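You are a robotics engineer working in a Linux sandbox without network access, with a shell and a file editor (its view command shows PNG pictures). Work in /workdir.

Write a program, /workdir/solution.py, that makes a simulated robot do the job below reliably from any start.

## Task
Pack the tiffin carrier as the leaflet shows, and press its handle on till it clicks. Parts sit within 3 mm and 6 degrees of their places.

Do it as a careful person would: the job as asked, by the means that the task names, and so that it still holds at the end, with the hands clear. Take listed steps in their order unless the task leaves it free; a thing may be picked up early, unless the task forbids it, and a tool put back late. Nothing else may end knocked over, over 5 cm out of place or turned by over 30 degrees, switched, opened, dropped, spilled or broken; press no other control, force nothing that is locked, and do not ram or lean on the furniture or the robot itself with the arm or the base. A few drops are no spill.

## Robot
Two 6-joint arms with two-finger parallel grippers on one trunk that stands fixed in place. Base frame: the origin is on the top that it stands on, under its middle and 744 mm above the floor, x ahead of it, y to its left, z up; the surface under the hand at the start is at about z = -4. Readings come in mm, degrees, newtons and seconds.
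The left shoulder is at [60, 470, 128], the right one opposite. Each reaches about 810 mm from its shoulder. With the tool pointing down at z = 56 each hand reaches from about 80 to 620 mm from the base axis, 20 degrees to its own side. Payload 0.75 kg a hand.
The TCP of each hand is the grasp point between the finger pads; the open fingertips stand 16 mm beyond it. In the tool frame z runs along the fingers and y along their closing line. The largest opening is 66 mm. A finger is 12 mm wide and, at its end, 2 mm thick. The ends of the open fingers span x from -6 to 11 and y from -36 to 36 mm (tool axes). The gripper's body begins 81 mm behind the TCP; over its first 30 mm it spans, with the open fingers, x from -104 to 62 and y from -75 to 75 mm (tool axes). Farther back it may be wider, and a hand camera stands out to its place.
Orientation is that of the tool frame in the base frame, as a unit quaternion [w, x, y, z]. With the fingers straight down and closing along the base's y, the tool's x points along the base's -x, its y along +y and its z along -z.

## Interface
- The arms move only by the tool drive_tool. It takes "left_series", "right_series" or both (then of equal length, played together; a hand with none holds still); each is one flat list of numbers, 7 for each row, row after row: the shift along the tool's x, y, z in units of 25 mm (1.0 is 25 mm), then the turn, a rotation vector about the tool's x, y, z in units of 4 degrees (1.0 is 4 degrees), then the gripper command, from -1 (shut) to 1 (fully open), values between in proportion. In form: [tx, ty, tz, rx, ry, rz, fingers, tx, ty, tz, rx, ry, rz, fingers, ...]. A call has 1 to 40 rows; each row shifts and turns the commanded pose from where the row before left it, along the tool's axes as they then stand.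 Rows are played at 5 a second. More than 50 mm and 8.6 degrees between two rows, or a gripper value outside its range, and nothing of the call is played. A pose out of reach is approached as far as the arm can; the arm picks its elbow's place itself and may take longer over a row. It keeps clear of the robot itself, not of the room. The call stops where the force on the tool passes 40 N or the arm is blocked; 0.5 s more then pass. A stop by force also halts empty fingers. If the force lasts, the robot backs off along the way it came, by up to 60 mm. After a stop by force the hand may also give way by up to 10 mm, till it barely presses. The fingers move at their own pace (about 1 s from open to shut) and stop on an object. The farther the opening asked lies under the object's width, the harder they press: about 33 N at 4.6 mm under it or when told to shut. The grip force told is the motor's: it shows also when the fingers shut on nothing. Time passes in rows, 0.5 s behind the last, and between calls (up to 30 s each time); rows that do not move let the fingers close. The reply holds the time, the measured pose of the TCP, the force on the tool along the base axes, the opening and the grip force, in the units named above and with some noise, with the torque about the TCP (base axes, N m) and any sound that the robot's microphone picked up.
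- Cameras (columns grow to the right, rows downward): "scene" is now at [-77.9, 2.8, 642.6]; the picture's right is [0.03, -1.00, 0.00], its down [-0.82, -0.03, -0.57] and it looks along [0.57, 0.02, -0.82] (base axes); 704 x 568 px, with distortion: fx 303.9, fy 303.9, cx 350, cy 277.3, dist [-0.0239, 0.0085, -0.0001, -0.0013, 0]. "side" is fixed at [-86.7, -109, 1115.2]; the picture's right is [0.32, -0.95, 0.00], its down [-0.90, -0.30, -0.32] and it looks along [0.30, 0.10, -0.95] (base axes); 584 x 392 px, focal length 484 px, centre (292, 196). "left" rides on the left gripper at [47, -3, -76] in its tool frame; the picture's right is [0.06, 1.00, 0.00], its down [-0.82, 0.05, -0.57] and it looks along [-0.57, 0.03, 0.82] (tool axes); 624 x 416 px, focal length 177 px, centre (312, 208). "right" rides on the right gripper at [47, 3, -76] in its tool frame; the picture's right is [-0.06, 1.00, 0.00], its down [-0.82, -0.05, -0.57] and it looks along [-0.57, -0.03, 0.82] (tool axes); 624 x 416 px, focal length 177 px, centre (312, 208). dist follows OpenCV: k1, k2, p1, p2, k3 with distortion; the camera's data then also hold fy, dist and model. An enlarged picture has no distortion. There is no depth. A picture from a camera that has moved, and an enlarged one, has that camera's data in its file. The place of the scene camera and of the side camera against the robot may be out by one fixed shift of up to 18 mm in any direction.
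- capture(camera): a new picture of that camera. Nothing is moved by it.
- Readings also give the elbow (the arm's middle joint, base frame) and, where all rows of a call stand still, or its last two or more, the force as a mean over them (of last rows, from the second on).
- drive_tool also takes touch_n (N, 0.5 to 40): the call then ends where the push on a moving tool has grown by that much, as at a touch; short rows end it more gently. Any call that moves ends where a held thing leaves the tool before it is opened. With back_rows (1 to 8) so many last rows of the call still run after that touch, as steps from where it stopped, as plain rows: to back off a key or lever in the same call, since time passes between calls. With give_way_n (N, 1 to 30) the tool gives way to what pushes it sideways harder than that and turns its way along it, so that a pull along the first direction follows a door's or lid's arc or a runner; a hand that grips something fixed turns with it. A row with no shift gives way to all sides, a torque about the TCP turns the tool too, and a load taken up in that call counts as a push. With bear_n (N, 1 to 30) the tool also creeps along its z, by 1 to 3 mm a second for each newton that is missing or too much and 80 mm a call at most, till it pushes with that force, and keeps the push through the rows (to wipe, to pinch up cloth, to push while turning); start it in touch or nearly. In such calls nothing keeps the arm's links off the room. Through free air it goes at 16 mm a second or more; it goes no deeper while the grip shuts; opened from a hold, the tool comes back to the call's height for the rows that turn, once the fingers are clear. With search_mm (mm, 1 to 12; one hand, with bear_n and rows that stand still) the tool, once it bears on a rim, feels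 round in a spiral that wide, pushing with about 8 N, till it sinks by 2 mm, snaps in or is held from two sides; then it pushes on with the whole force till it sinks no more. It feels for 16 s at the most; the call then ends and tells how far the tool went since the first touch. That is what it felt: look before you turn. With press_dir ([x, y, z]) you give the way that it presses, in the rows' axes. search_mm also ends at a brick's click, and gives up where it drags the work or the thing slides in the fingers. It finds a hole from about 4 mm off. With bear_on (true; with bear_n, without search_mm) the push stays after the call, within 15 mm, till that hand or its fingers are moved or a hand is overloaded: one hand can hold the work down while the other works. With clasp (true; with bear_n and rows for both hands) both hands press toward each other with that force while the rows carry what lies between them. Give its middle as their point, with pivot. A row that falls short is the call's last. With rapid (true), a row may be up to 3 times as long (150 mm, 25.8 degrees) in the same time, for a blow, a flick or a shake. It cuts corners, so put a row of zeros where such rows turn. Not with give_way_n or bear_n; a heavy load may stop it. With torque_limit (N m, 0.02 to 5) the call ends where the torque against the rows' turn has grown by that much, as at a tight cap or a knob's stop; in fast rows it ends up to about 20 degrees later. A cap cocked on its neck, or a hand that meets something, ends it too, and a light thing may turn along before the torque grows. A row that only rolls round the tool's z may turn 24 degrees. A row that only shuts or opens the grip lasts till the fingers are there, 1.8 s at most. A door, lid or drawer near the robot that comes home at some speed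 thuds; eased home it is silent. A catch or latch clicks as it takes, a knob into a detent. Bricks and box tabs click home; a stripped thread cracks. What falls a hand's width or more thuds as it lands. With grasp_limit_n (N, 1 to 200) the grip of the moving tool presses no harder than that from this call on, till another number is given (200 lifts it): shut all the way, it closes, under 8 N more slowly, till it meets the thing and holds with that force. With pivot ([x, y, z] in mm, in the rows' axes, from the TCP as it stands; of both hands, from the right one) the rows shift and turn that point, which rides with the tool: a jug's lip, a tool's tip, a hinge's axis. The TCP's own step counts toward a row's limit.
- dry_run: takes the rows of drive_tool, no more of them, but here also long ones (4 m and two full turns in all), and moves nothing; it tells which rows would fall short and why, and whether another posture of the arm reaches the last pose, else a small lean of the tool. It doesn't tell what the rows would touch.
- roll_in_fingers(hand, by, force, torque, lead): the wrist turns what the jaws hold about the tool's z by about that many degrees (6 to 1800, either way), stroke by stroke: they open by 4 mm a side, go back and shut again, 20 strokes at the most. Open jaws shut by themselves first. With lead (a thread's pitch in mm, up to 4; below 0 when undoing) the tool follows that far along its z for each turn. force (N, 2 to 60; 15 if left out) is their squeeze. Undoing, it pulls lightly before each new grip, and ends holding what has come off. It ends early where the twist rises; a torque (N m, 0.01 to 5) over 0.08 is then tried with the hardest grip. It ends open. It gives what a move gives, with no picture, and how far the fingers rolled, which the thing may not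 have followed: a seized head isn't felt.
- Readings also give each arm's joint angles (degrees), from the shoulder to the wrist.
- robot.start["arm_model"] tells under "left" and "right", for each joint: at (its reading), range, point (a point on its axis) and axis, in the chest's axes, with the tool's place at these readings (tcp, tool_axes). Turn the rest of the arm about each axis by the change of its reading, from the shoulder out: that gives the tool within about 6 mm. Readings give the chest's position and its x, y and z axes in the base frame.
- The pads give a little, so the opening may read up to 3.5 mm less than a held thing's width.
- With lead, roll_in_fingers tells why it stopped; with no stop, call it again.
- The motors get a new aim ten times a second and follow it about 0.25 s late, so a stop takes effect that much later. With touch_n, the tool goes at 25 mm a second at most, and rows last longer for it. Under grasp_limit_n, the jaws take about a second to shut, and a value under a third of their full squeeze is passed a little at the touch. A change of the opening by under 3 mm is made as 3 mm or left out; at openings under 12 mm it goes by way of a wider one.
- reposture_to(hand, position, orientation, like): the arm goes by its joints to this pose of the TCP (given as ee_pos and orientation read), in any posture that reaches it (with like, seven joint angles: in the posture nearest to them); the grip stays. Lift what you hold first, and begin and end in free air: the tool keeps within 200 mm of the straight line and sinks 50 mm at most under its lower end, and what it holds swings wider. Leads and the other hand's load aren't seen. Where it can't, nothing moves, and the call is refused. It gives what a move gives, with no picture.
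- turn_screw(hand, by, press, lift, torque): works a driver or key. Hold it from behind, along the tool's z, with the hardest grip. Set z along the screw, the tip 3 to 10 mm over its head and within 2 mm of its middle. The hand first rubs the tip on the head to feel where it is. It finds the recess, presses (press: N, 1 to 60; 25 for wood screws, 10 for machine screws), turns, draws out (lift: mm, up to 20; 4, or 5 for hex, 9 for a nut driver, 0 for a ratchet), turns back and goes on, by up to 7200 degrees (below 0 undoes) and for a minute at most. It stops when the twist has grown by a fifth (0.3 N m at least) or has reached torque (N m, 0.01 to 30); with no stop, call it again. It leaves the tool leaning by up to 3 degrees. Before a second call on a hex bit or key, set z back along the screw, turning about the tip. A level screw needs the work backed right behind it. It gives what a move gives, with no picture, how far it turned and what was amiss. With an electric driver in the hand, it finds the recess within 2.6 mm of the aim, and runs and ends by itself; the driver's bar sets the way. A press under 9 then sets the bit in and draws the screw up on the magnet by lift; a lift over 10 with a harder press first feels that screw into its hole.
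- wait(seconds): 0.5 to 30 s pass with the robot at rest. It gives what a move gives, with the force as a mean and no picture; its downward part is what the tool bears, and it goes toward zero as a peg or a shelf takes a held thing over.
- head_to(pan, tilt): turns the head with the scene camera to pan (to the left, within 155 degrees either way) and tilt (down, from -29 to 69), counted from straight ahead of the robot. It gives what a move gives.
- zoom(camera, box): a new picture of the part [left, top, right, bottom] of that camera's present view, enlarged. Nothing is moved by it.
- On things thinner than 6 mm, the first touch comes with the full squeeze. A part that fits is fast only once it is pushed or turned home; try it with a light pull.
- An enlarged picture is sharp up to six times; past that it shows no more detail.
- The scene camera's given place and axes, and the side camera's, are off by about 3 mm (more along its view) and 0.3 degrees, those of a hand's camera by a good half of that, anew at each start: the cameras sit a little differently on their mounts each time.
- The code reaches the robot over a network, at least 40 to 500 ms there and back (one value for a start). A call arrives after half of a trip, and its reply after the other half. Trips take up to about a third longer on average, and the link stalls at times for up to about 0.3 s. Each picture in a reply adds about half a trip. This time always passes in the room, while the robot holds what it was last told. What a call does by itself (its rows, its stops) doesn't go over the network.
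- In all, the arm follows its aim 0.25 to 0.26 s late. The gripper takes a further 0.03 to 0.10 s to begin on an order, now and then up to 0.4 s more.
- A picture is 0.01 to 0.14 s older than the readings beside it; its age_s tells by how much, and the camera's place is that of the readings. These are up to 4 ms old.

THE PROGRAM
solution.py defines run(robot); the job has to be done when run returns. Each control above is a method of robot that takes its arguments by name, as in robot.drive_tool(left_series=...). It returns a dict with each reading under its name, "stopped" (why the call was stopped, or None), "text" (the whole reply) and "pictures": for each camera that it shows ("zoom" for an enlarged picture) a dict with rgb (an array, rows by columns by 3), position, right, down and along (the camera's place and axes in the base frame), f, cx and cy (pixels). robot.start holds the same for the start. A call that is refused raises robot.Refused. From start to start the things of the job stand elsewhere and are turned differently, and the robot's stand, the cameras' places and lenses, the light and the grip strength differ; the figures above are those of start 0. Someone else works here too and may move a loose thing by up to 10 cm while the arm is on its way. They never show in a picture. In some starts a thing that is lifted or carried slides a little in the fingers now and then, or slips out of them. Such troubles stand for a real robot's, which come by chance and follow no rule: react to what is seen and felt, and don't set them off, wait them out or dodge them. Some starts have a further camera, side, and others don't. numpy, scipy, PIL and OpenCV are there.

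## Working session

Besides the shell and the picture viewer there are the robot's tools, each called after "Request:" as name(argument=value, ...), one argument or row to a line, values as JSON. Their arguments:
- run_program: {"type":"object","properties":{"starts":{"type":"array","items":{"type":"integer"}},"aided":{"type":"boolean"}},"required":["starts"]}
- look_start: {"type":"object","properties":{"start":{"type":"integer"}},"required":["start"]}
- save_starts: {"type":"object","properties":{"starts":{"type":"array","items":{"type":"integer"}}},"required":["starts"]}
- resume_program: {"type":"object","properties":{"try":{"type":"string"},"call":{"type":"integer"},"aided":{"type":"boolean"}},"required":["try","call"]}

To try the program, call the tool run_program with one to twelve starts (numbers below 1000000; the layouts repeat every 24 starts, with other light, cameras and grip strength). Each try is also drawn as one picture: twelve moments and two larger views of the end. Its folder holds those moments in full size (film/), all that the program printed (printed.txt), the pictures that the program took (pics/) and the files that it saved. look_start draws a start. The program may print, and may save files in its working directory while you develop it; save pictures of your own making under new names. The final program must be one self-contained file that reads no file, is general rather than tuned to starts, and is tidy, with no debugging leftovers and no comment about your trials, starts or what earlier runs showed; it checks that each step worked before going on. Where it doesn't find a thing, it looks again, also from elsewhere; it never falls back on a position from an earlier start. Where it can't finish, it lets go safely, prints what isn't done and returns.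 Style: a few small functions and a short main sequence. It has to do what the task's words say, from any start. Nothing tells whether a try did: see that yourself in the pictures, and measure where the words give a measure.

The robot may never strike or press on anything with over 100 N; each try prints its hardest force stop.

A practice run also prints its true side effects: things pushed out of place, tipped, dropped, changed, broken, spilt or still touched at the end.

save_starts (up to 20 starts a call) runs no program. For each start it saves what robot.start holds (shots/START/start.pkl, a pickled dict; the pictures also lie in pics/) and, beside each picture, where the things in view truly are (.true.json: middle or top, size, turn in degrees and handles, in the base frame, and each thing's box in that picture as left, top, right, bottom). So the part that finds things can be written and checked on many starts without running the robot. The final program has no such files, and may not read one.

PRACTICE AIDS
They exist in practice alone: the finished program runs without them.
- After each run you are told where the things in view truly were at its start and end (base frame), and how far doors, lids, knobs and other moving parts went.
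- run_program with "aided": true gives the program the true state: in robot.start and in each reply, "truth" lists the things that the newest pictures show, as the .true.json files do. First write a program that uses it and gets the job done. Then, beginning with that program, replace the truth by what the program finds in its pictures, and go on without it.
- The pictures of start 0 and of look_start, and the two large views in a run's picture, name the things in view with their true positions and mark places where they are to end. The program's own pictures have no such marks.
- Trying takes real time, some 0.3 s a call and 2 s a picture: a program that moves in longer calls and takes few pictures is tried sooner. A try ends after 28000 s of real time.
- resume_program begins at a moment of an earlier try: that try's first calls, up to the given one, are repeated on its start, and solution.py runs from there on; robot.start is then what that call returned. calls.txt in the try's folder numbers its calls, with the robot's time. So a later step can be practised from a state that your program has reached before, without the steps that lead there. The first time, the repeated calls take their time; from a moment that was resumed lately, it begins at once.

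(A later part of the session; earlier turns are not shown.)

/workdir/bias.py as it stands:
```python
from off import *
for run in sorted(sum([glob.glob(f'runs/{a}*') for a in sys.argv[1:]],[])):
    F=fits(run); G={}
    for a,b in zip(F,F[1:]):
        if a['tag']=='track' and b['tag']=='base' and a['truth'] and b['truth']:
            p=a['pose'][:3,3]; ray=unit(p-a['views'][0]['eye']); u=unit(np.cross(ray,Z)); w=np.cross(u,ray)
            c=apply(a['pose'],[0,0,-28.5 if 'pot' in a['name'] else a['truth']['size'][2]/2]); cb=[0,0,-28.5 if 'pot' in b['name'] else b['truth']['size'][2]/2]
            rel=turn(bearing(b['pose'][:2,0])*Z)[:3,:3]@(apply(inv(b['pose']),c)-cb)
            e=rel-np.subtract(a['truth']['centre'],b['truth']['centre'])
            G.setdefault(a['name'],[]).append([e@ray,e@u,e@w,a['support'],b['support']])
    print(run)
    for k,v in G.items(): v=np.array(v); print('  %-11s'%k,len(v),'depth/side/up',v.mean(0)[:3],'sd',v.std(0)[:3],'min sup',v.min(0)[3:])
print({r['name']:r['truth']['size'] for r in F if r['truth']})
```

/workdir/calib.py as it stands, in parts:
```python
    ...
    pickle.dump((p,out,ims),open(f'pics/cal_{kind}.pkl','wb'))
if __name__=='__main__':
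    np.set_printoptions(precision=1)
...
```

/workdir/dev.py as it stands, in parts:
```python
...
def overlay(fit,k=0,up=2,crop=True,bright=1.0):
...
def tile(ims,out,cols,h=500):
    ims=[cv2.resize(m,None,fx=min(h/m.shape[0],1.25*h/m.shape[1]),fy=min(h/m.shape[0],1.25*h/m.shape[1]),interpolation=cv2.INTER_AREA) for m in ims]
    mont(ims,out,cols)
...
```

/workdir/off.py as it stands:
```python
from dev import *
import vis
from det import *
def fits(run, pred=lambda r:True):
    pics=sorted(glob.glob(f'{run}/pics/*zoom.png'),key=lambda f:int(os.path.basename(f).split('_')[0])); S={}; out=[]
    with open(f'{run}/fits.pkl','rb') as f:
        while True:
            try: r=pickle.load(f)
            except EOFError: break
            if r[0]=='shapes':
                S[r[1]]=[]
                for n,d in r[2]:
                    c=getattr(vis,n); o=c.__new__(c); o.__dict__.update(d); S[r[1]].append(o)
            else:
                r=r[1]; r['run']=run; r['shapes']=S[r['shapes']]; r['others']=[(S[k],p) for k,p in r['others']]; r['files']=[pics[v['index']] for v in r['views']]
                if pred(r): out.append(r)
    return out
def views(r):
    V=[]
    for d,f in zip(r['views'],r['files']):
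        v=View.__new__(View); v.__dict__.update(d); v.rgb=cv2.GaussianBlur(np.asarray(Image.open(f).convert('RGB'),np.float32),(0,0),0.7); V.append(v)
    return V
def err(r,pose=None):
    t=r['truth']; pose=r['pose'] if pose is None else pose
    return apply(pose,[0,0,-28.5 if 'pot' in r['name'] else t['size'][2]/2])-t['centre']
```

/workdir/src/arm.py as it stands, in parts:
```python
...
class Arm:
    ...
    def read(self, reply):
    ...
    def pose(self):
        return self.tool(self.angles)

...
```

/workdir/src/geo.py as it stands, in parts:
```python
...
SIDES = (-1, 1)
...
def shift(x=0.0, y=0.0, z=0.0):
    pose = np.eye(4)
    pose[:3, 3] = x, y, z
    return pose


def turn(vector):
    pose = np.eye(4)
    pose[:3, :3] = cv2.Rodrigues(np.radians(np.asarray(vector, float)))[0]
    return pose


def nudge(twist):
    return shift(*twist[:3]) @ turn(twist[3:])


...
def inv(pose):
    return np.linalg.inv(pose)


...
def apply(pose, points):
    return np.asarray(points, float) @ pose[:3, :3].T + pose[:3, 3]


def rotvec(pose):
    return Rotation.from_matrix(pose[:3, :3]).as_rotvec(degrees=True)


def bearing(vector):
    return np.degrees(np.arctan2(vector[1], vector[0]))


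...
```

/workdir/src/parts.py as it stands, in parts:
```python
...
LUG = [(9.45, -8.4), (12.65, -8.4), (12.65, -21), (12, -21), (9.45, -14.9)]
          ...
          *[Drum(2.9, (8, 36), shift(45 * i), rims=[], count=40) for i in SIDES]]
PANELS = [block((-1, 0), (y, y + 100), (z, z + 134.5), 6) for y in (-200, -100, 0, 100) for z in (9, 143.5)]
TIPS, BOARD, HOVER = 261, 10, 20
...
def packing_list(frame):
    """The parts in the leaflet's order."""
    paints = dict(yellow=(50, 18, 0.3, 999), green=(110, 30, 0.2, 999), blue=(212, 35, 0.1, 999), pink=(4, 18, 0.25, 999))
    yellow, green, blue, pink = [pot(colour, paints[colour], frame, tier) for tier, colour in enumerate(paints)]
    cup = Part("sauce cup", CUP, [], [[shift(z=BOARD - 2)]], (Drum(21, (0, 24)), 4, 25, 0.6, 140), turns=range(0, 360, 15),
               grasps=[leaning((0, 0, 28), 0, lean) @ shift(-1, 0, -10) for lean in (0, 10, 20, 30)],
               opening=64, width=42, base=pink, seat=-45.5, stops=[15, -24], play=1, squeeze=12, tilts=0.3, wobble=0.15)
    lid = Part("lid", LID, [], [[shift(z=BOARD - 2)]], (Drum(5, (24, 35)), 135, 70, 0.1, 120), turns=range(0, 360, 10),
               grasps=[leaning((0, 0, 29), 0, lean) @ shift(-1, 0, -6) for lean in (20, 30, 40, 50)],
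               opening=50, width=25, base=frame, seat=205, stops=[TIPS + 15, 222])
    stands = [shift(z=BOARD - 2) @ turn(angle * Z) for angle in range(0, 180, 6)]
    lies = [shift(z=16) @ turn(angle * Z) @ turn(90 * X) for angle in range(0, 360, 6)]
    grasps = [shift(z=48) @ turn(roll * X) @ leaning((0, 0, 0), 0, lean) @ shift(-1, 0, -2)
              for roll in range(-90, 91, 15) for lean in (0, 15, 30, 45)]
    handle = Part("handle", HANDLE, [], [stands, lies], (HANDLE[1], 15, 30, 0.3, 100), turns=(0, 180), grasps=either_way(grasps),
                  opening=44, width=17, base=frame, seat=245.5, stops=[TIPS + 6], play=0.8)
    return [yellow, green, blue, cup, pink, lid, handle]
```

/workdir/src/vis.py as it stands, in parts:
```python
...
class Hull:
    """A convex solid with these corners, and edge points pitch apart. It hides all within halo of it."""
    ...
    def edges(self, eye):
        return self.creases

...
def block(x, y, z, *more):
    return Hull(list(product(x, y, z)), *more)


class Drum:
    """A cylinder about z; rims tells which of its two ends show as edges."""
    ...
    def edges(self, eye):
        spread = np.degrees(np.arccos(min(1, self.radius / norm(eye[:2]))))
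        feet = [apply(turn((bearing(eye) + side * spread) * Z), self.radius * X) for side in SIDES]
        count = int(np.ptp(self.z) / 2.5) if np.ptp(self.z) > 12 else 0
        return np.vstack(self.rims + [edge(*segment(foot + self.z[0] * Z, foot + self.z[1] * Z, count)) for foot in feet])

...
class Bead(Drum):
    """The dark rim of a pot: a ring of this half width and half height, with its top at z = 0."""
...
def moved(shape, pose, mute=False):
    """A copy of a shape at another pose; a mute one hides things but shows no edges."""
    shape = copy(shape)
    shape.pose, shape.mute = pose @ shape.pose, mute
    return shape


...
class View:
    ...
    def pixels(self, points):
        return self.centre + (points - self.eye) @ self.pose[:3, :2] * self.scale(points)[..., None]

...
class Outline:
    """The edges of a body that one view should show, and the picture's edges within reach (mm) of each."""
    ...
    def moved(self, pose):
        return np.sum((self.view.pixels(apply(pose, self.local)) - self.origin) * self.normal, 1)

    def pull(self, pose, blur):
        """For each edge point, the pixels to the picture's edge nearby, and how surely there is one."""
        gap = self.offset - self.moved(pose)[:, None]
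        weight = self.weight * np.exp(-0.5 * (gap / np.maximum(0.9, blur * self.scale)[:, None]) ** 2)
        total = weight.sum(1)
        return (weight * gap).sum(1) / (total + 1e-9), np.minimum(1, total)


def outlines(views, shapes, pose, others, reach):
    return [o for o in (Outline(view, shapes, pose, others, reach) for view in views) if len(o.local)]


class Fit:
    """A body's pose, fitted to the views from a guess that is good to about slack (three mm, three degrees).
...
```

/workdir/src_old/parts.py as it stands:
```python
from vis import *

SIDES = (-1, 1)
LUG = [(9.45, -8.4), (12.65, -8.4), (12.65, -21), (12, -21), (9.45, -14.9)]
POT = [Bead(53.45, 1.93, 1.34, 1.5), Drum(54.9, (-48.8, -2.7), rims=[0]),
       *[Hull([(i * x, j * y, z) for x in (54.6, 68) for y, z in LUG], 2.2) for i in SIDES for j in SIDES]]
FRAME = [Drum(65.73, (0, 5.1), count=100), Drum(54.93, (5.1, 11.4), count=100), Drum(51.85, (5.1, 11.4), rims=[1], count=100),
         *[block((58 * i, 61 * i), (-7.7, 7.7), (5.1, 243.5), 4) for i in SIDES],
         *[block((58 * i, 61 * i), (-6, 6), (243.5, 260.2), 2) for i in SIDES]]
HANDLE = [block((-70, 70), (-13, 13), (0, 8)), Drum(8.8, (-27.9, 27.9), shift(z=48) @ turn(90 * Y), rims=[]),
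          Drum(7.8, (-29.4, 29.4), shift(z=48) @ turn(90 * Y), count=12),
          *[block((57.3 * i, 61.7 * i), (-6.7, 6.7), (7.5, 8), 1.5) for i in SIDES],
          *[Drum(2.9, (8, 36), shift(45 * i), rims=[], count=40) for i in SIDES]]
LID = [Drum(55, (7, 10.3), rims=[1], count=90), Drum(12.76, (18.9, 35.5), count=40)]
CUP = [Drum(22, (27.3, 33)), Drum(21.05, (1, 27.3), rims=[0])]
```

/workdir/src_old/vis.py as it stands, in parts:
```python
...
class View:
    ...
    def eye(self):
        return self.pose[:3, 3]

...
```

```bash
cd /workdir; cat > calib2.py <<'E'
from off import *
from scipy.spatial import cKDTree
S=SIDES
def pot(R,a,b,W,zb,fr,fz,yi,yo,z0,z1,zc,yc,x1):
    return [Bead(R,a,b),Drum(W,(zb,-2*b),rims=[0],count=90),Drum(fr,(fz,zb),rims=[0])]+[Hull([(i*x,j*y,z) for x in (54.6,x1) for y,z in ((yi,z1),(yo,z1),(yo,z0),(yc,z0),(yi,zc))],2.2) for i in S for j in S]
def frame(R,h,ro,ri,hr,xi,xo,w,zs,wt,H,Hc,c):
    return [Drum(R,(0,h),count=100),Drum(ro,(h,hr),count=100),Drum(ri,(h,hr),rims=(1,),count=100)]+[block((s*xi,s*xo),(-w,w),(h,zs),4) for s in S]+[Hull([(s*x,j*y,z) for j in S for xs,y,z in (((xi,xo),wt,zs),((xi,xo),wt,Hc),((xi+c,xo-c),wt-c,H)) for x in xs],1.5) for s in S]
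def handle(L,w,h,si,so,sw,gr,gl,gz,lx,lr,er,el):
    G=shift(z=gz)@turn(90*Y)
    return [block((-L,L),(-w,w),(0,h)),Drum(gr,(-gl,gl),G,rims=())]+[block((s*si,s*so),(-sw,sw),(h-.5,h),1.5) for s in S]+[Drum(lr,(h,36),shift(s*lx),rims=(),count=40) for s in S]+[Drum(er,(-el,el),G,count=12)]
def lid(R,R0,z0,z1,kr,k0,k1,pr):
    return [Drum(R,((z0+z1)/2,z1),rims=[1],count=90),Drum(R0,(z0,(z0+z1)/2),rims=[0],count=90),Drum(pr,(0,z0),rims=[0]),Drum(kr,(k0,k1),count=40)]
def cup(R,z0,H,r,zb):
    return [Drum(R,(z0,H)),Drum(r,(zb,z0),rims=(0,))]
M={'pot':(pot,dict(R=53.45,a=1.93,b=1.34,W=54.9,zb=-49.5,fr=47.5,fz=-57,yi=9.45,yo=12.65,z0=-21,z1=-8.4,zc=-14.9,yc=12,x1=68),['W','yc']),
 'frame':(frame,dict(R=65.73,h=5.1,ro=54.93,ri=51.85,hr=11.4,xi=58,xo=61,w=7.7,zs=243.5,wt=6,H=261,Hc=259,c=1.2),['xo']),
 'handle':(handle,dict(L=70,w=13,h=8,si=57.3,so=61.7,sw=6.7,gr=8.8,gl=27.9,gz=48,lx=45,lr=2.9,er=7.8,el=29.4),['L','gl']),
 'lid':(lid,dict(R=55,R0=55,z0=7.3,z1=10.3,kr=12.76,k0=18.9,k1=35.5,pr=47.5),['R','k1']),
 'cup':(cup,dict(R=22,z0=27.3,H=33,r=21.05,zb=1),['R','H'])}
def solve(kind,runs,n=50):
    fn,p,fixed=M[kind]; p=dict(p)
    D=[r for run in runs for r in fits(run,lambda r:kind in r['name'] and r['support']>.5 and r['tag']!='cross')]
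    D=D[::len(D)//n+1]
    for r in D: r['V']=views(r); r['mute']=[s for s in r['shapes'] if s.mute]; r['P']=r['pose']
    keys=[k for k in p if k not in fixed]
    for blur in (1,1,.7,.7,.5,.5,.35,.35,.25,.25,.25,.25,.25,.25,.25,.25):
        sh=fn(**p); alt=[fn(**{**p,k:p[k]+1e-3}) for k in keys]; A=np.eye(len(keys))*1.; B=np.zeros(len(keys)); keep=[]; sup=[]
        for r in D:
            H=np.diag([.01]*3+[1e4 if kind=='cup' else .01]*3+[0]*len(keys)); b=np.zeros(len(H)); P=r['P']
            for v in r['V']:
                o=Outline(v,sh+r['mute'],P,r['others'],3*blur)
                if len(o.local)<5: continue
                gap,w=o.pull(P,blur); sup.append(w.mean())
                J=[o.moved(P@nudge(e))/.01 for e in .01*np.eye(6)]
                def rows(shs):
                    R=[]
                    for s in shs:
                        e=s.edges(apply(inv(P@s.pose),v.eye)); R.append(np.c_[apply(s.pose,e[:,:3]),e[:,6]])
                    return np.vstack(R)
                r0=np.c_[o.local,o.aside/o.scale]
                for a in alt:
                    q=rows(a); d,j=cKDTree(q).query(r0); q=q[j]
                    J.append((d<.02)*(np.sum((v.pixels(apply(P,q[:,:3]))-o.origin)*o.normal,1)+(q[:,3]-r0[:,3])*o.scale)/1e-3)
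                J=np.array(J); w=w/(3+(2*blur*o.scale)**2); H+=(J*w)@J.T; b+=(J*w)@gap
            Hi=inv(H[:6,:6]); A+=H[6:,6:]-H[6:,:6]@Hi@H[:6,6:]; B+=b[6:]-H[6:,:6]@Hi@b[:6]; keep.append((Hi,H,b))
        d=1.3*np.linalg.solve(A,B); d[[k in ('a','b') and blur>.6 for k in keys]]=0
        for k,x in zip(keys,d): p[k]+=x
        for r,(Hi,H,b) in zip(D,keep): r['P']=r['P']@nudge(Hi@(b[:6]-H[:6,6:]@d))
    print(kind,len(D),'sup %.3f'%np.mean(sup),{k:round(float(v),2) for k,v in p.items()})
if __name__=='__main__':
    runs=sorted(glob.glob(f'runs/{sys.argv[1]}*'))
    for k in sys.argv[2:]: solve(k,runs)
E
export OMP_NUM_THREADS=1; (time python3 calib2.py 015 frame lid cup > a.txt 2>&1 &) ; time python3 calib2.py 015 pot handle; sleep 20; cat a.txt
```

```text
pot 48 sup 0.657 {'R': 53.49, 'a': 1.86, 'b': 1.35, 'W': 54.9, 'zb': -48.81, 'fr': 48.49, 'fz': -56.38, 'yi': 9.44, 'yo': 12.7, 'z0': -20.91, 'z1': -8.37, 'zc': -15.19, 'yc': 12.0, 'x1': 68.05}
handle 27 sup 0.814 {'L': 70.0, 'w': 13.08, 'h': 7.89, 'si': 57.3, 'so': 61.58, 'sw': 6.67, 'gr': 8.87, 'gl': 27.9, 'gz': 47.92, 'lx': 44.92, 'lr': 2.86, 'er': 6.92, 'el': 29.92}
frame 43 sup 0.693 {'R': 66.18, 'h': 5.13, 'ro': 55.07, 'ri': 52.09, 'hr': 11.89, 'xi': 58.38, 'xo': 61.0, 'w': 7.96, 'zs': 244.29, 'wt': 6.16, 'H': 262.37, 'Hc': 260.93, 'c': 1.31}
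lid 25 sup 0.723 {'R': 55.0, 'R0': 54.77, 'z0': 6.75, 'z1': 10.13, 'kr': 12.3, 'k0': 18.52, 'k1': 35.5, 'pr': 48.38}
cup 17 sup 0.736 {'R': 22.0, 'z0': 26.98, 'H': 33.0, 'r': 21.13, 'zb': 0.75}
real	0m27.376s
user	0m26.094s
sys	0m0.313s

real	0m40.345s
user	0m38.594s
sys	0m0.371s
```

```bash
cd /workdir; python3 - <<'E'
s=open('src/parts.py').read()
a=s.index('LUG = '); b=s.index('PANELS =')
s=s[:a]+'''LUG = [(9.45, -8.4), (12.7, -8.4), (12.7, -20.9), (12, -20.9), (9.45, -15.2)]
POT = [Bead(53.45, 1.86, 1.35), Drum(54.86, (-48.8, -2.7), rims=[0], count=90), Drum(48.5, (-56.4, -48.8), rims=[0])]
LUGS = [Hull([(i * x, j * y, z) for x in (54.6, 68) for y, z in LUG], 2.2) for i in SIDES for j in SIDES]
FOOT = [Drum(65.83, (0, 5.1), count=100), Drum(54.8, (5.1, 11.85), count=100), Drum(51.85, (5.1, 11.85), rims=[1], count=100)]
TIP = Hull([(i * x, j * y, z) for i in SIDES for j in SIDES for x, y, z in ((1.4, 6.1, 243), (1.4, 6.1, 259.6), (0.2, 4.8, 261))], 1.5)
UPRIGHTS = [moved(shape, shift(59.45 * i)) for i in SIDES for shape in (block((-1.4, 1.4), (-7.95, 7.95), (5.1, 243), 4), TIP)]
LID = [Drum(55, (6.9, 10.15), count=90), Drum(48.4, (0, 6.9), rims=[0]), Drum(12.3, (18.5, 35.5), count=40)]
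CUP = [Drum(22, (27, 33)), Drum(21.1, (0.8, 27), rims=[0])]
GRIP = shift(z=48) @ turn(90 * Y)
HANDLE = [block((-70, 70), (-13.05, 13.05), (0, 7.9)), Drum(8.87, (-27.9, 27.9), GRIP, rims=[]), Drum(7, (-29.9, 29.9), GRIP, count=12),
          *[block((57.3 * i, 61.6 * i), (-6.7, 6.7), (7.4, 7.9), 1.5) for i in SIDES],
          *[Drum(2.9, (8, 36), shift(44.95 * i), rims=[], count=40) for i in SIDES]]
'''+s[b:]
open('src/parts.py','w').write(s)
E
cat > bias2.py <<'E'
from off import *
from parts import *
NEW={'frame':FOOT+UPRIGHTS,'lid':LID,'handle':HANDLE,'sauce cup':CUP}
def refit(r):
    sh=NEW.get(r['name'],POT+LUGS)+[s for s in r['shapes'] if s.mute]; V=views(r)
    f=Fit(sh,r['pose'],V,r['slack'],r['others'],3); f=Fit(sh,f.pose,V,r['slack'],r['others'],2); r['pose']=f.pose; r['support']=f.support
src=open('bias.py').read().replace("            p=a[","            refit(a); refit(b)\n            p=a[")
exec(src)
E
export OMP_NUM_THREADS=1; time python3 bias2.py 015
```

```text
runs/015_start2
  yellow pot  14 depth/side/up [-1.86  0.1   0.1 ] sd [1.15 0.42 0.4 ] min sup [0.5  0.59]
  green pot   10 depth/side/up [-0.63 -0.15  0.08] sd [0.35 0.45 0.37] min sup [0.56 0.61]
  blue pot    8 depth/side/up [-0.7   0.24 -0.32] sd [0.48 0.29 0.48] min sup [0.56 0.63]
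  sauce cup   5 depth/side/up [-0.09 -0.04  0.09] sd [0.73 0.32 0.18] min sup [0.55 0.48]
  pink pot    8 depth/side/up [-0.83 -0.41 -0.07] sd [0.5  0.47 0.21] min sup [0.59 0.62]
  lid         7 depth/side/up [-2.21  0.38  0.15] sd [0.59 0.22 0.29] min sup [0.47 0.62]
  handle      5 depth/side/up [ 1.41 -0.36  1.04] sd [1.28 0.42 0.99] min sup [0.73 0.6 ]
runs/015_start3
  yellow pot  12 depth/side/up [-1.05  0.13 -0.33] sd [0.4  0.44 0.45] min sup [0.63 0.69]
runs/015_start8
  yellow pot  11 depth/side/up [-0.69 -0.19  0.24] sd [0.24 0.38 0.31] min sup [0.62 0.76]
  green pot   9 depth/side/up [-0.13 -0.25  0.03] sd [0.61 0.24 0.29] min sup [0.56 0.63]
  blue pot    7 depth/side/up [-0.36 -0.05  0.04] sd [0.55 0.22 0.32] min sup [0.64 0.74]
  sauce cup   5 depth/side/up [ 0.32 -0.53  0.15] sd [0.34 0.45 1.24] min sup [0.48 0.56]
  pink pot    9 depth/side/up [ 0.33 -0.06  0.06] sd [0.34 0.3  0.27] min sup [0.64 0.64]
  lid         6 depth/side/up [-1.13 -0.4  -0.39] sd [1.4  0.27 0.72] min sup [0.47 0.74]
  handle      7 depth/side/up [0.5  0.02 0.99] sd [0.38 0.24 0.34] min sup [0.77 0.65]
{'frame': [132.0, 132.0, 261.0], 'yellow pot': [136.0, 112.0, 57.0], 'green pot': [136.0, 112.0, 57.0], 'blue pot': [136.0, 112.0, 57.0], 'sauce cup': [44.0, 44.0, 34.0], 'pink pot': [136.0, 112.0, 57.0], 'lid': [110.0, 110.0, 36.0], 'handle': [140.0, 26.0, 57.0]}
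real	0m38.240s
user	0m36.815s
sys	0m0.744s
```

```bash
cd /workdir; cat > t4.py <<'E'
from off import *
from parts import *
NEW={'frame':FOOT+UPRIGHTS,'lid':LID,'handle':HANDLE,'sauce cup':CUP}
ims=[]
for r in fits('runs/'+sys.argv[1],lambda r:str(r['n']) in sys.argv[2:]):
    sh=NEW.get(r['name'],POT+LUGS)+[s for s in r['shapes'] if s.mute]; V=views(r)
    f=Fit(sh,r['pose'],V,r['slack'],r['others'],3); f=Fit(sh,f.pose,V,r['slack'],r['others'],2)
    print(r['n'],r['name'],f.support,err(r,f.pose) if r['truth'] else '',rotvec(f.pose@turn(-bearing(f.pose[:2,0])*Z)))
    for k in range(len(f.outlines)):
        im=overlay(f,k,2,bright=.7); ims.append(im[::-1,::-1] if f.outlines[k].view.pose[2,1]>0 else im)
tile(ims,'pics/m.png',3,520)
E
python3 t4.py 015_start2 180 181 182 183
```

```text
180 handle 0.7701209500226373 [7.04 4.78 0.38] [-0.18  0.03 -0.  ]
181 frame 0.5971494407931724 [6.95 1.49 0.63] [ 0.39 -0.3  -0.  ]
182 handle 0.8496017966142336 [ 7.45  2.26 -1.27] [ 0.25 -0.38 -0.  ]
183 frame 0.5173123352117032 [ 6.6   2.34 -0.61] [ 0.26 -0.43 -0.  ]
```

View /workdir/pics/m.png

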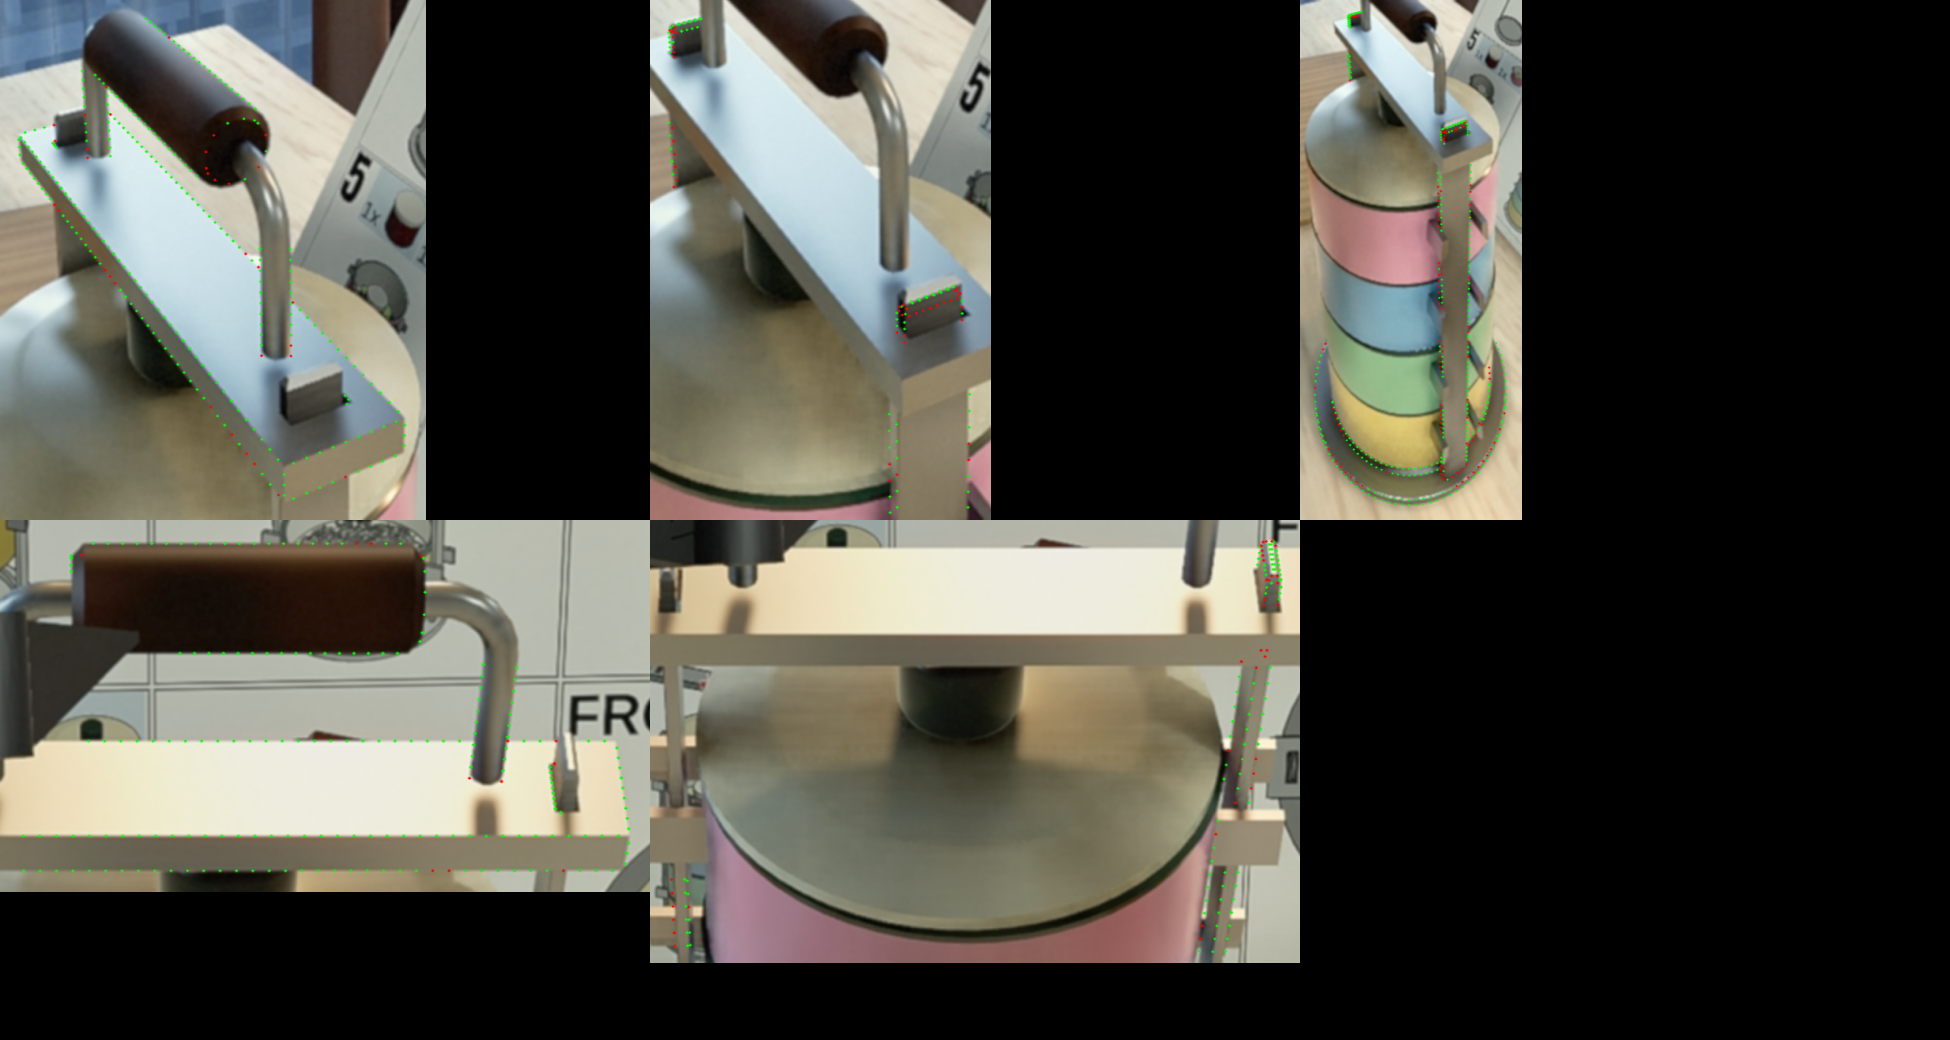

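```bash
cd /workdir && ls && wc -l src/*.py && cat src/geo.py src/arm.py
```

```text
L.sh
R.sh
a.txt
b.txt
bias.py
bias2.py
build.py
calib.py
calib2.py
dev.py
lay.py
mont.py
off.py
pics
runs
shots
solution.py
src
src_old
src_v1
start0
sub.py
t1.py
t2.py
t3.py
t4.py
x1.py
x2.py
x3.py
  163 src/arm.py
   73 src/arm0.py
  117 src/det.py
   67 src/devlog.py
   91 src/geo.py
  353 src/job.py
  113 src/parts.py
  101 src/plan.py
  241 src/vis.py
   16 src/x0.py
 1335 total
from contextlib import suppress
from copy import copy
from functools import lru_cache
from itertools import product

import cv2
import numpy as np
from scipy import ndimage
from scipy.optimize import least_squares
from scipy.spatial import ConvexHull
from scipy.spatial.transform import Rotation

X, Y, Z = np.eye(3)
SIDES = (-1, 1)


class Trouble(Exception):
    """A step did not work out."""


# ---------------------------------------------------------------- poses (4 x 4; mm and degrees)

def shift(x=0.0, y=0.0, z=0.0):
    pose = np.eye(4)
    pose[:3, 3] = x, y, z
    return pose


def turn(vector):
    pose = np.eye(4)
    pose[:3, :3] = cv2.Rodrigues(np.radians(np.asarray(vector, float)))[0]
    return pose


def nudge(twist):
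    return shift(*twist[:3]) @ turn(twist[3:])


def leaning(point, heading, lean):
    """A tool pose whose fingers point down and, by lean, toward heading."""
    return shift(*point) @ turn(heading * Z) @ turn((180 - lean) * Y)


def inv(pose):
    return np.linalg.inv(pose)


def norm(vectors):
    return np.linalg.norm(vectors, axis=-1)


def unit(vectors):
    return vectors / (norm(vectors)[..., None] + 1e-12)


def apply(pose, points):
    return np.asarray(points, float) @ pose[:3, :3].T + pose[:3, 3]


def rotvec(pose):
    return Rotation.from_matrix(pose[:3, :3]).as_rotvec(degrees=True)


def bearing(vector):
    return np.degrees(np.arctan2(vector[1], vector[0]))


def tilt(pose):
    return np.degrees(np.arccos(np.clip(pose[2, 2], -1, 1)))


def wrap(angle, period=360):
    return (angle + period / 2) % period - period / 2


def about(point, vector):
    """A turn about a point."""
    return shift(*point) @ turn(vector) @ shift(*-point)


def levelling(pose):
    """The turn about a pose's origin that sets it upright."""
    return about(pose[:3, 3], tilt(pose) * unit(np.cross(pose[:3, 2], Z)))


def line(a, b):
    """Poses on the straight way from just after a up to b."""
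    step = inv(a) @ b
    twist = np.r_[step[:3, 3], rotvec(step)]
    count = int(max(norm(twist[:3]) / 12, norm(twist[3:]) / 4)) + 1
    return [a @ nudge(twist * (i + 1) / count) for i in range(count)]
from parts import *


# ---------------------------------------------------------------- an arm

UPPER_ARM, ELBOW_SET, FOREARM, WRIST = 305.9, 11.22, 300.0, 199.7
LOWEST, HIGHEST = np.array([-120, -100, 20, -178, -8, -178]), np.array([120, 72, 172, 178, 122, 178])
FOREARM_SHAPES = [Drum(32, (-FOREARM, 25), count=16)]


@lru_cache
def hand_shapes(opening):
    sections = [(15, (-4, 9), (0, 3)), (-52, (-26, 30), (4, 25)), (-78, (-18, 22), (4, 25))]
    fingers = [Hull([(x, side * (opening / 2 + y), z) for z, xs, ys in sections for x in xs for y in ys], 8, 2) for side in SIDES]
    boxes = [((-18, 30), 75, (-103, -78)), ((-40, 20), 20, (-140, -88)), ((-112, -40), 22, (-143, -99)), ((30, 62), 10, (-97, -74))]
    return fingers + [block(x, (-y, y), z, 8, 6) for x, y, z in boxes] + [Drum(40, (-225, -135), count=16)]


class Arm:
    """One arm. Its poses are those of the room as the scene camera sees it.

    What its readings lack of that is learnt from pictures: offsets of its joints, and a shift and a skew for the rest.
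    """

    def __init__(self, robot, side):
        self.robot, self.side, self.sign = robot, side, 1 if side == "left" else -1
        self.shoulder = np.add(robot.start["chest position"], (60, 470 * self.sign, 0))
        self.offsets, self.shift, self.skew, self.sightings = np.zeros(6), np.eye(4), np.eye(4), []
        self.lead, self.strain, self.fingers, self.load, self.hold, self.sounds = 0, 0, 66, None, None, ""
        self.read(robot.start)

    def read(self, reply):
        w, x, y, z = reply[self.side + "_orientation"]
        self.reading = shift(*reply[self.side + "_ee_pos"]) @ turn(Rotation.from_quat([x, y, z, w]).as_rotvec(degrees=True))
        self.opening = reply[self.side + "_grip_width"]
        rounded = np.delete(reply[self.side + "_joint angles"], 2) * [-self.sign, 1, 1, -self.sign, 1, -self.sign]
        self.angles = self.joints(self.shift @ self.reading @ self.skew, rounded) + self.offsets
        self.reply = {k: v for k, v in reply.items() if k != 'pictures'}  # dev
        return reply

    @property
    def pose(self):
        return self.tool(self.angles)

    def mend(self, pose):
        """Takes note that the hand is truly at this pose."""
        def misses(x):
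            found = [x / [12, 12, 12, 0.7, 0.7, 1, 2, 2, 2]]
            for angles, seen in self.sightings:
                tool = shift(*x[:3]) @ self.links(angles + x[3:])[1]
                found += [(seen - tool)[:3, 3] / 3, rotvec(inv(tool) @ seen) / 0.7]
            return np.concatenate(found)

        self.sightings.append((self.angles - self.offsets, pose))
        self.offsets = least_squares(misses, np.zeros(9), loss="soft_l1", f_scale=2).x[3:]
        self.angles = self.sightings[-1][0] + self.offsets
        tool = self.links(self.angles)[1]
        self.shift = shift(*(pose - tool)[:3, 3])
        self.skew = inv(self.shift @ tool) @ pose
        log('  mend', self.side, self.offsets, self.shift[:3, 3], rotvec(self.skew))  # dev

    def links(self, q):
        """The end of the forearm and the tool, as they would read at these joint angles."""
        elbow = shift(*self.shoulder) @ turn(q[0] * Z) @ turn((q[1] + ELBOW_SET) * Y) @ shift(z=UPPER_ARM)
        forearm = elbow @ turn((q[2] - ELBOW_SET) * Y) @ shift(z=FOREARM)
        return forearm, forearm @ turn(q[3] * Z) @ turn(q[4] * Y) @ turn(q[5] * Z) @ shift(z=WRIST)

    def tool(self, q):
        return self.shift @ self.links(q)[1] @ self.skew

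    def joints(self, pose, near=None):
        """The joint angles for a pose: those nearest to near, else those with the wrist bent forward."""
        pose = inv(self.shift) @ pose @ inv(self.skew)
        wrist = pose[:3, 3] - WRIST * pose[:3, 2] - self.shoulder
        reach = norm(wrist)
        bend = np.arccos(np.clip((reach**2 - UPPER_ARM**2 - FOREARM**2) / (2 * UPPER_ARM * FOREARM), -1, 1))
        lean = np.arccos(wrist[2] / reach) - np.arctan2(FOREARM * np.sin(bend), UPPER_ARM + FOREARM * np.cos(bend))
        lean, bend = np.degrees([lean, bend])
        rest = turn(-(lean + bend) * Y) @ turn(-bearing(wrist) * Z) @ pose
        q = np.array([bearing(wrist), lean - ELBOW_SET, bend + ELBOW_SET, bearing(rest[:2, 2]), tilt(rest), bearing(rest[2, :2] * [-1, 1])])
        if near is None:
            return q
        return near + min(wrap(q - near), wrap(q * [1, 1, 1, 1, -1, 1] + [0, 0, 0, 180, 0, 180] - near), key=norm)

    def trace(self, poses, start):
        """The joint angles along a row of poses."""
        path = [start]
        for pose in poses:
            path.append(self.joints(pose, path[-1]))

    def bodies(self, q=None, opening=None):
        forearm, tool = self.links(self.angles if q is None else q)
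        return [(hand_shapes(round(opening or self.opening)), self.shift @ tool @ self.skew), (FOREARM_SHAPES, self.shift @ forearm)]

    def friction(self, q):
        """By how many degrees each joint's command has to lead before the joint moves."""
        reach = norm((self.links(q)[1][:3, 3] - self.shoulder)[:2])
        return np.array([0.1, reach / 640, 0.4, 0.15, 0.2, 0.08])

    def drive(self, commands, **options):
        """Moves the motors' aim as from each of these sets of joint angles to the next."""
        tools = [self.links(q - self.offsets)[1] for q in commands]
        steps = [inv(a) @ b for a, b in zip(tools, tools[1:])]
        rows = [np.r_[step[:3, 3] / 25, rotvec(step) / 4, self.fingers / 33 - 1] for step in steps]
        for first in range(0, len(rows), 40):
            reply = self.read(self.robot.drive_tool(**{self.side + "_series": np.ravel(rows[first:first + 40]).tolist()}, **options))
            [log('  TEXT', l) for l in reply['text'].split('\n') if not l.startswith(('left', 'right', 'time', 'chest', 'head', 'stops so'))]  # dev
            self.sounds += reply["text"].partition("heard:")[2]
            if reply["stopped"]:
                self.lead = self.strain = 0
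                raise Trouble(f"the {self.side} arm was stopped: {reply['stopped']}")

    def follow(self, path, speed):
        """Moves along a path of joint angles at up to speed (mm a row), easing in and out."""
        tools = [self.tool(q) for q in path]
        pace = [max(norm((b - a)[:3, 3]) / speed, norm(rotvec(inv(a) @ b)) / 6.5) for a, b in zip(tools, tools[1:])]
        clock = np.r_[0, np.cumsum(np.maximum(pace, abs(np.diff(path, axis=0)).max(1) / 9) + 1e-6)]
        part = np.linspace(0, 1, int(1.5 * clock[-1]) + 3)
        aims = np.array([np.interp(clock[-1] * part**2 * (3 - 2 * part), clock, joint) for joint in path.T]).T
        commands = [aims[0] + self.lead + self.strain]
        for before, aim in zip(aims, aims[1:]):
            friction = self.friction(aim)
            self.lead = np.clip(self.lead + friction * np.clip(8 * (aim - before), -1, 1), -friction, friction)
            commands.append(aim + self.lead + self.strain)
        self.drive(commands)

    def move(self, pose, speed=15, within=2.0, tries=3):
        """Moves straight to a pose, and makes up for what the soft joints fall short of it; the height counts less."""
        for attempt in range(tries):
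            miss = (self.pose - pose)[:3, 3]
            level = abs(miss[2]) < 1 + within
            if attempt and level and max(norm(miss[:2]), norm(rotvec(inv(pose) @ self.pose))) < within:
                break
            if attempt and norm(miss) > 20:
                raise Trouble(f"the {self.side} arm is held back")
            self.follow(self.trace(line(self.pose, shift(z=miss[2] * level) @ pose), self.angles), speed)
            log('   move', self.side, (self.pose - pose)[:3, 3], rotvec(self.pose @ inv(pose)), self.angles - self.joints(pose, self.angles), self.reply[self.side + '_ft_force'])  # dev

    def push(self, pose):
        """Makes for a pose beyond what the tool meets; what is left of the way adds to the strain with which it presses."""
        path = self.trace(line(self.pose, pose), self.angles)
        self.follow(path, 5)
        self.strain = self.strain + path[-1] - self.angles
        log('   push', self.side, (self.pose - pose)[:3, 3], rotvec(self.pose @ inv(pose)), self.strain, self.reply[self.side + '_ft_force'], self.opening)  # dev

    def ease(self):
        """Stops pressing."""
        strain, self.strain = self.strain, 0
        if np.any(strain):
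            self.drive(np.linspace(self.angles + strain, self.angles, 7) + self.lead)

    def grip(self, opening, **options):
        self.fingers = opening
        self.drive([self.angles] * 4, **options)

    def holds(self):
        log('  hold', self.opening, self.reply[self.side + '_gripper_force'], self.reply['time_s'])  # dev
        return max(1.5, self.load.width - 7) < self.opening < self.load.width + 6


def log(*a):  # dev
    with open('log.txt', 'a') as f, np.printoptions(precision=2, suppress=True, linewidth=200): print(*[round(x, 2) if isinstance(x, float) else x for x in a], file=f)  # dev
```

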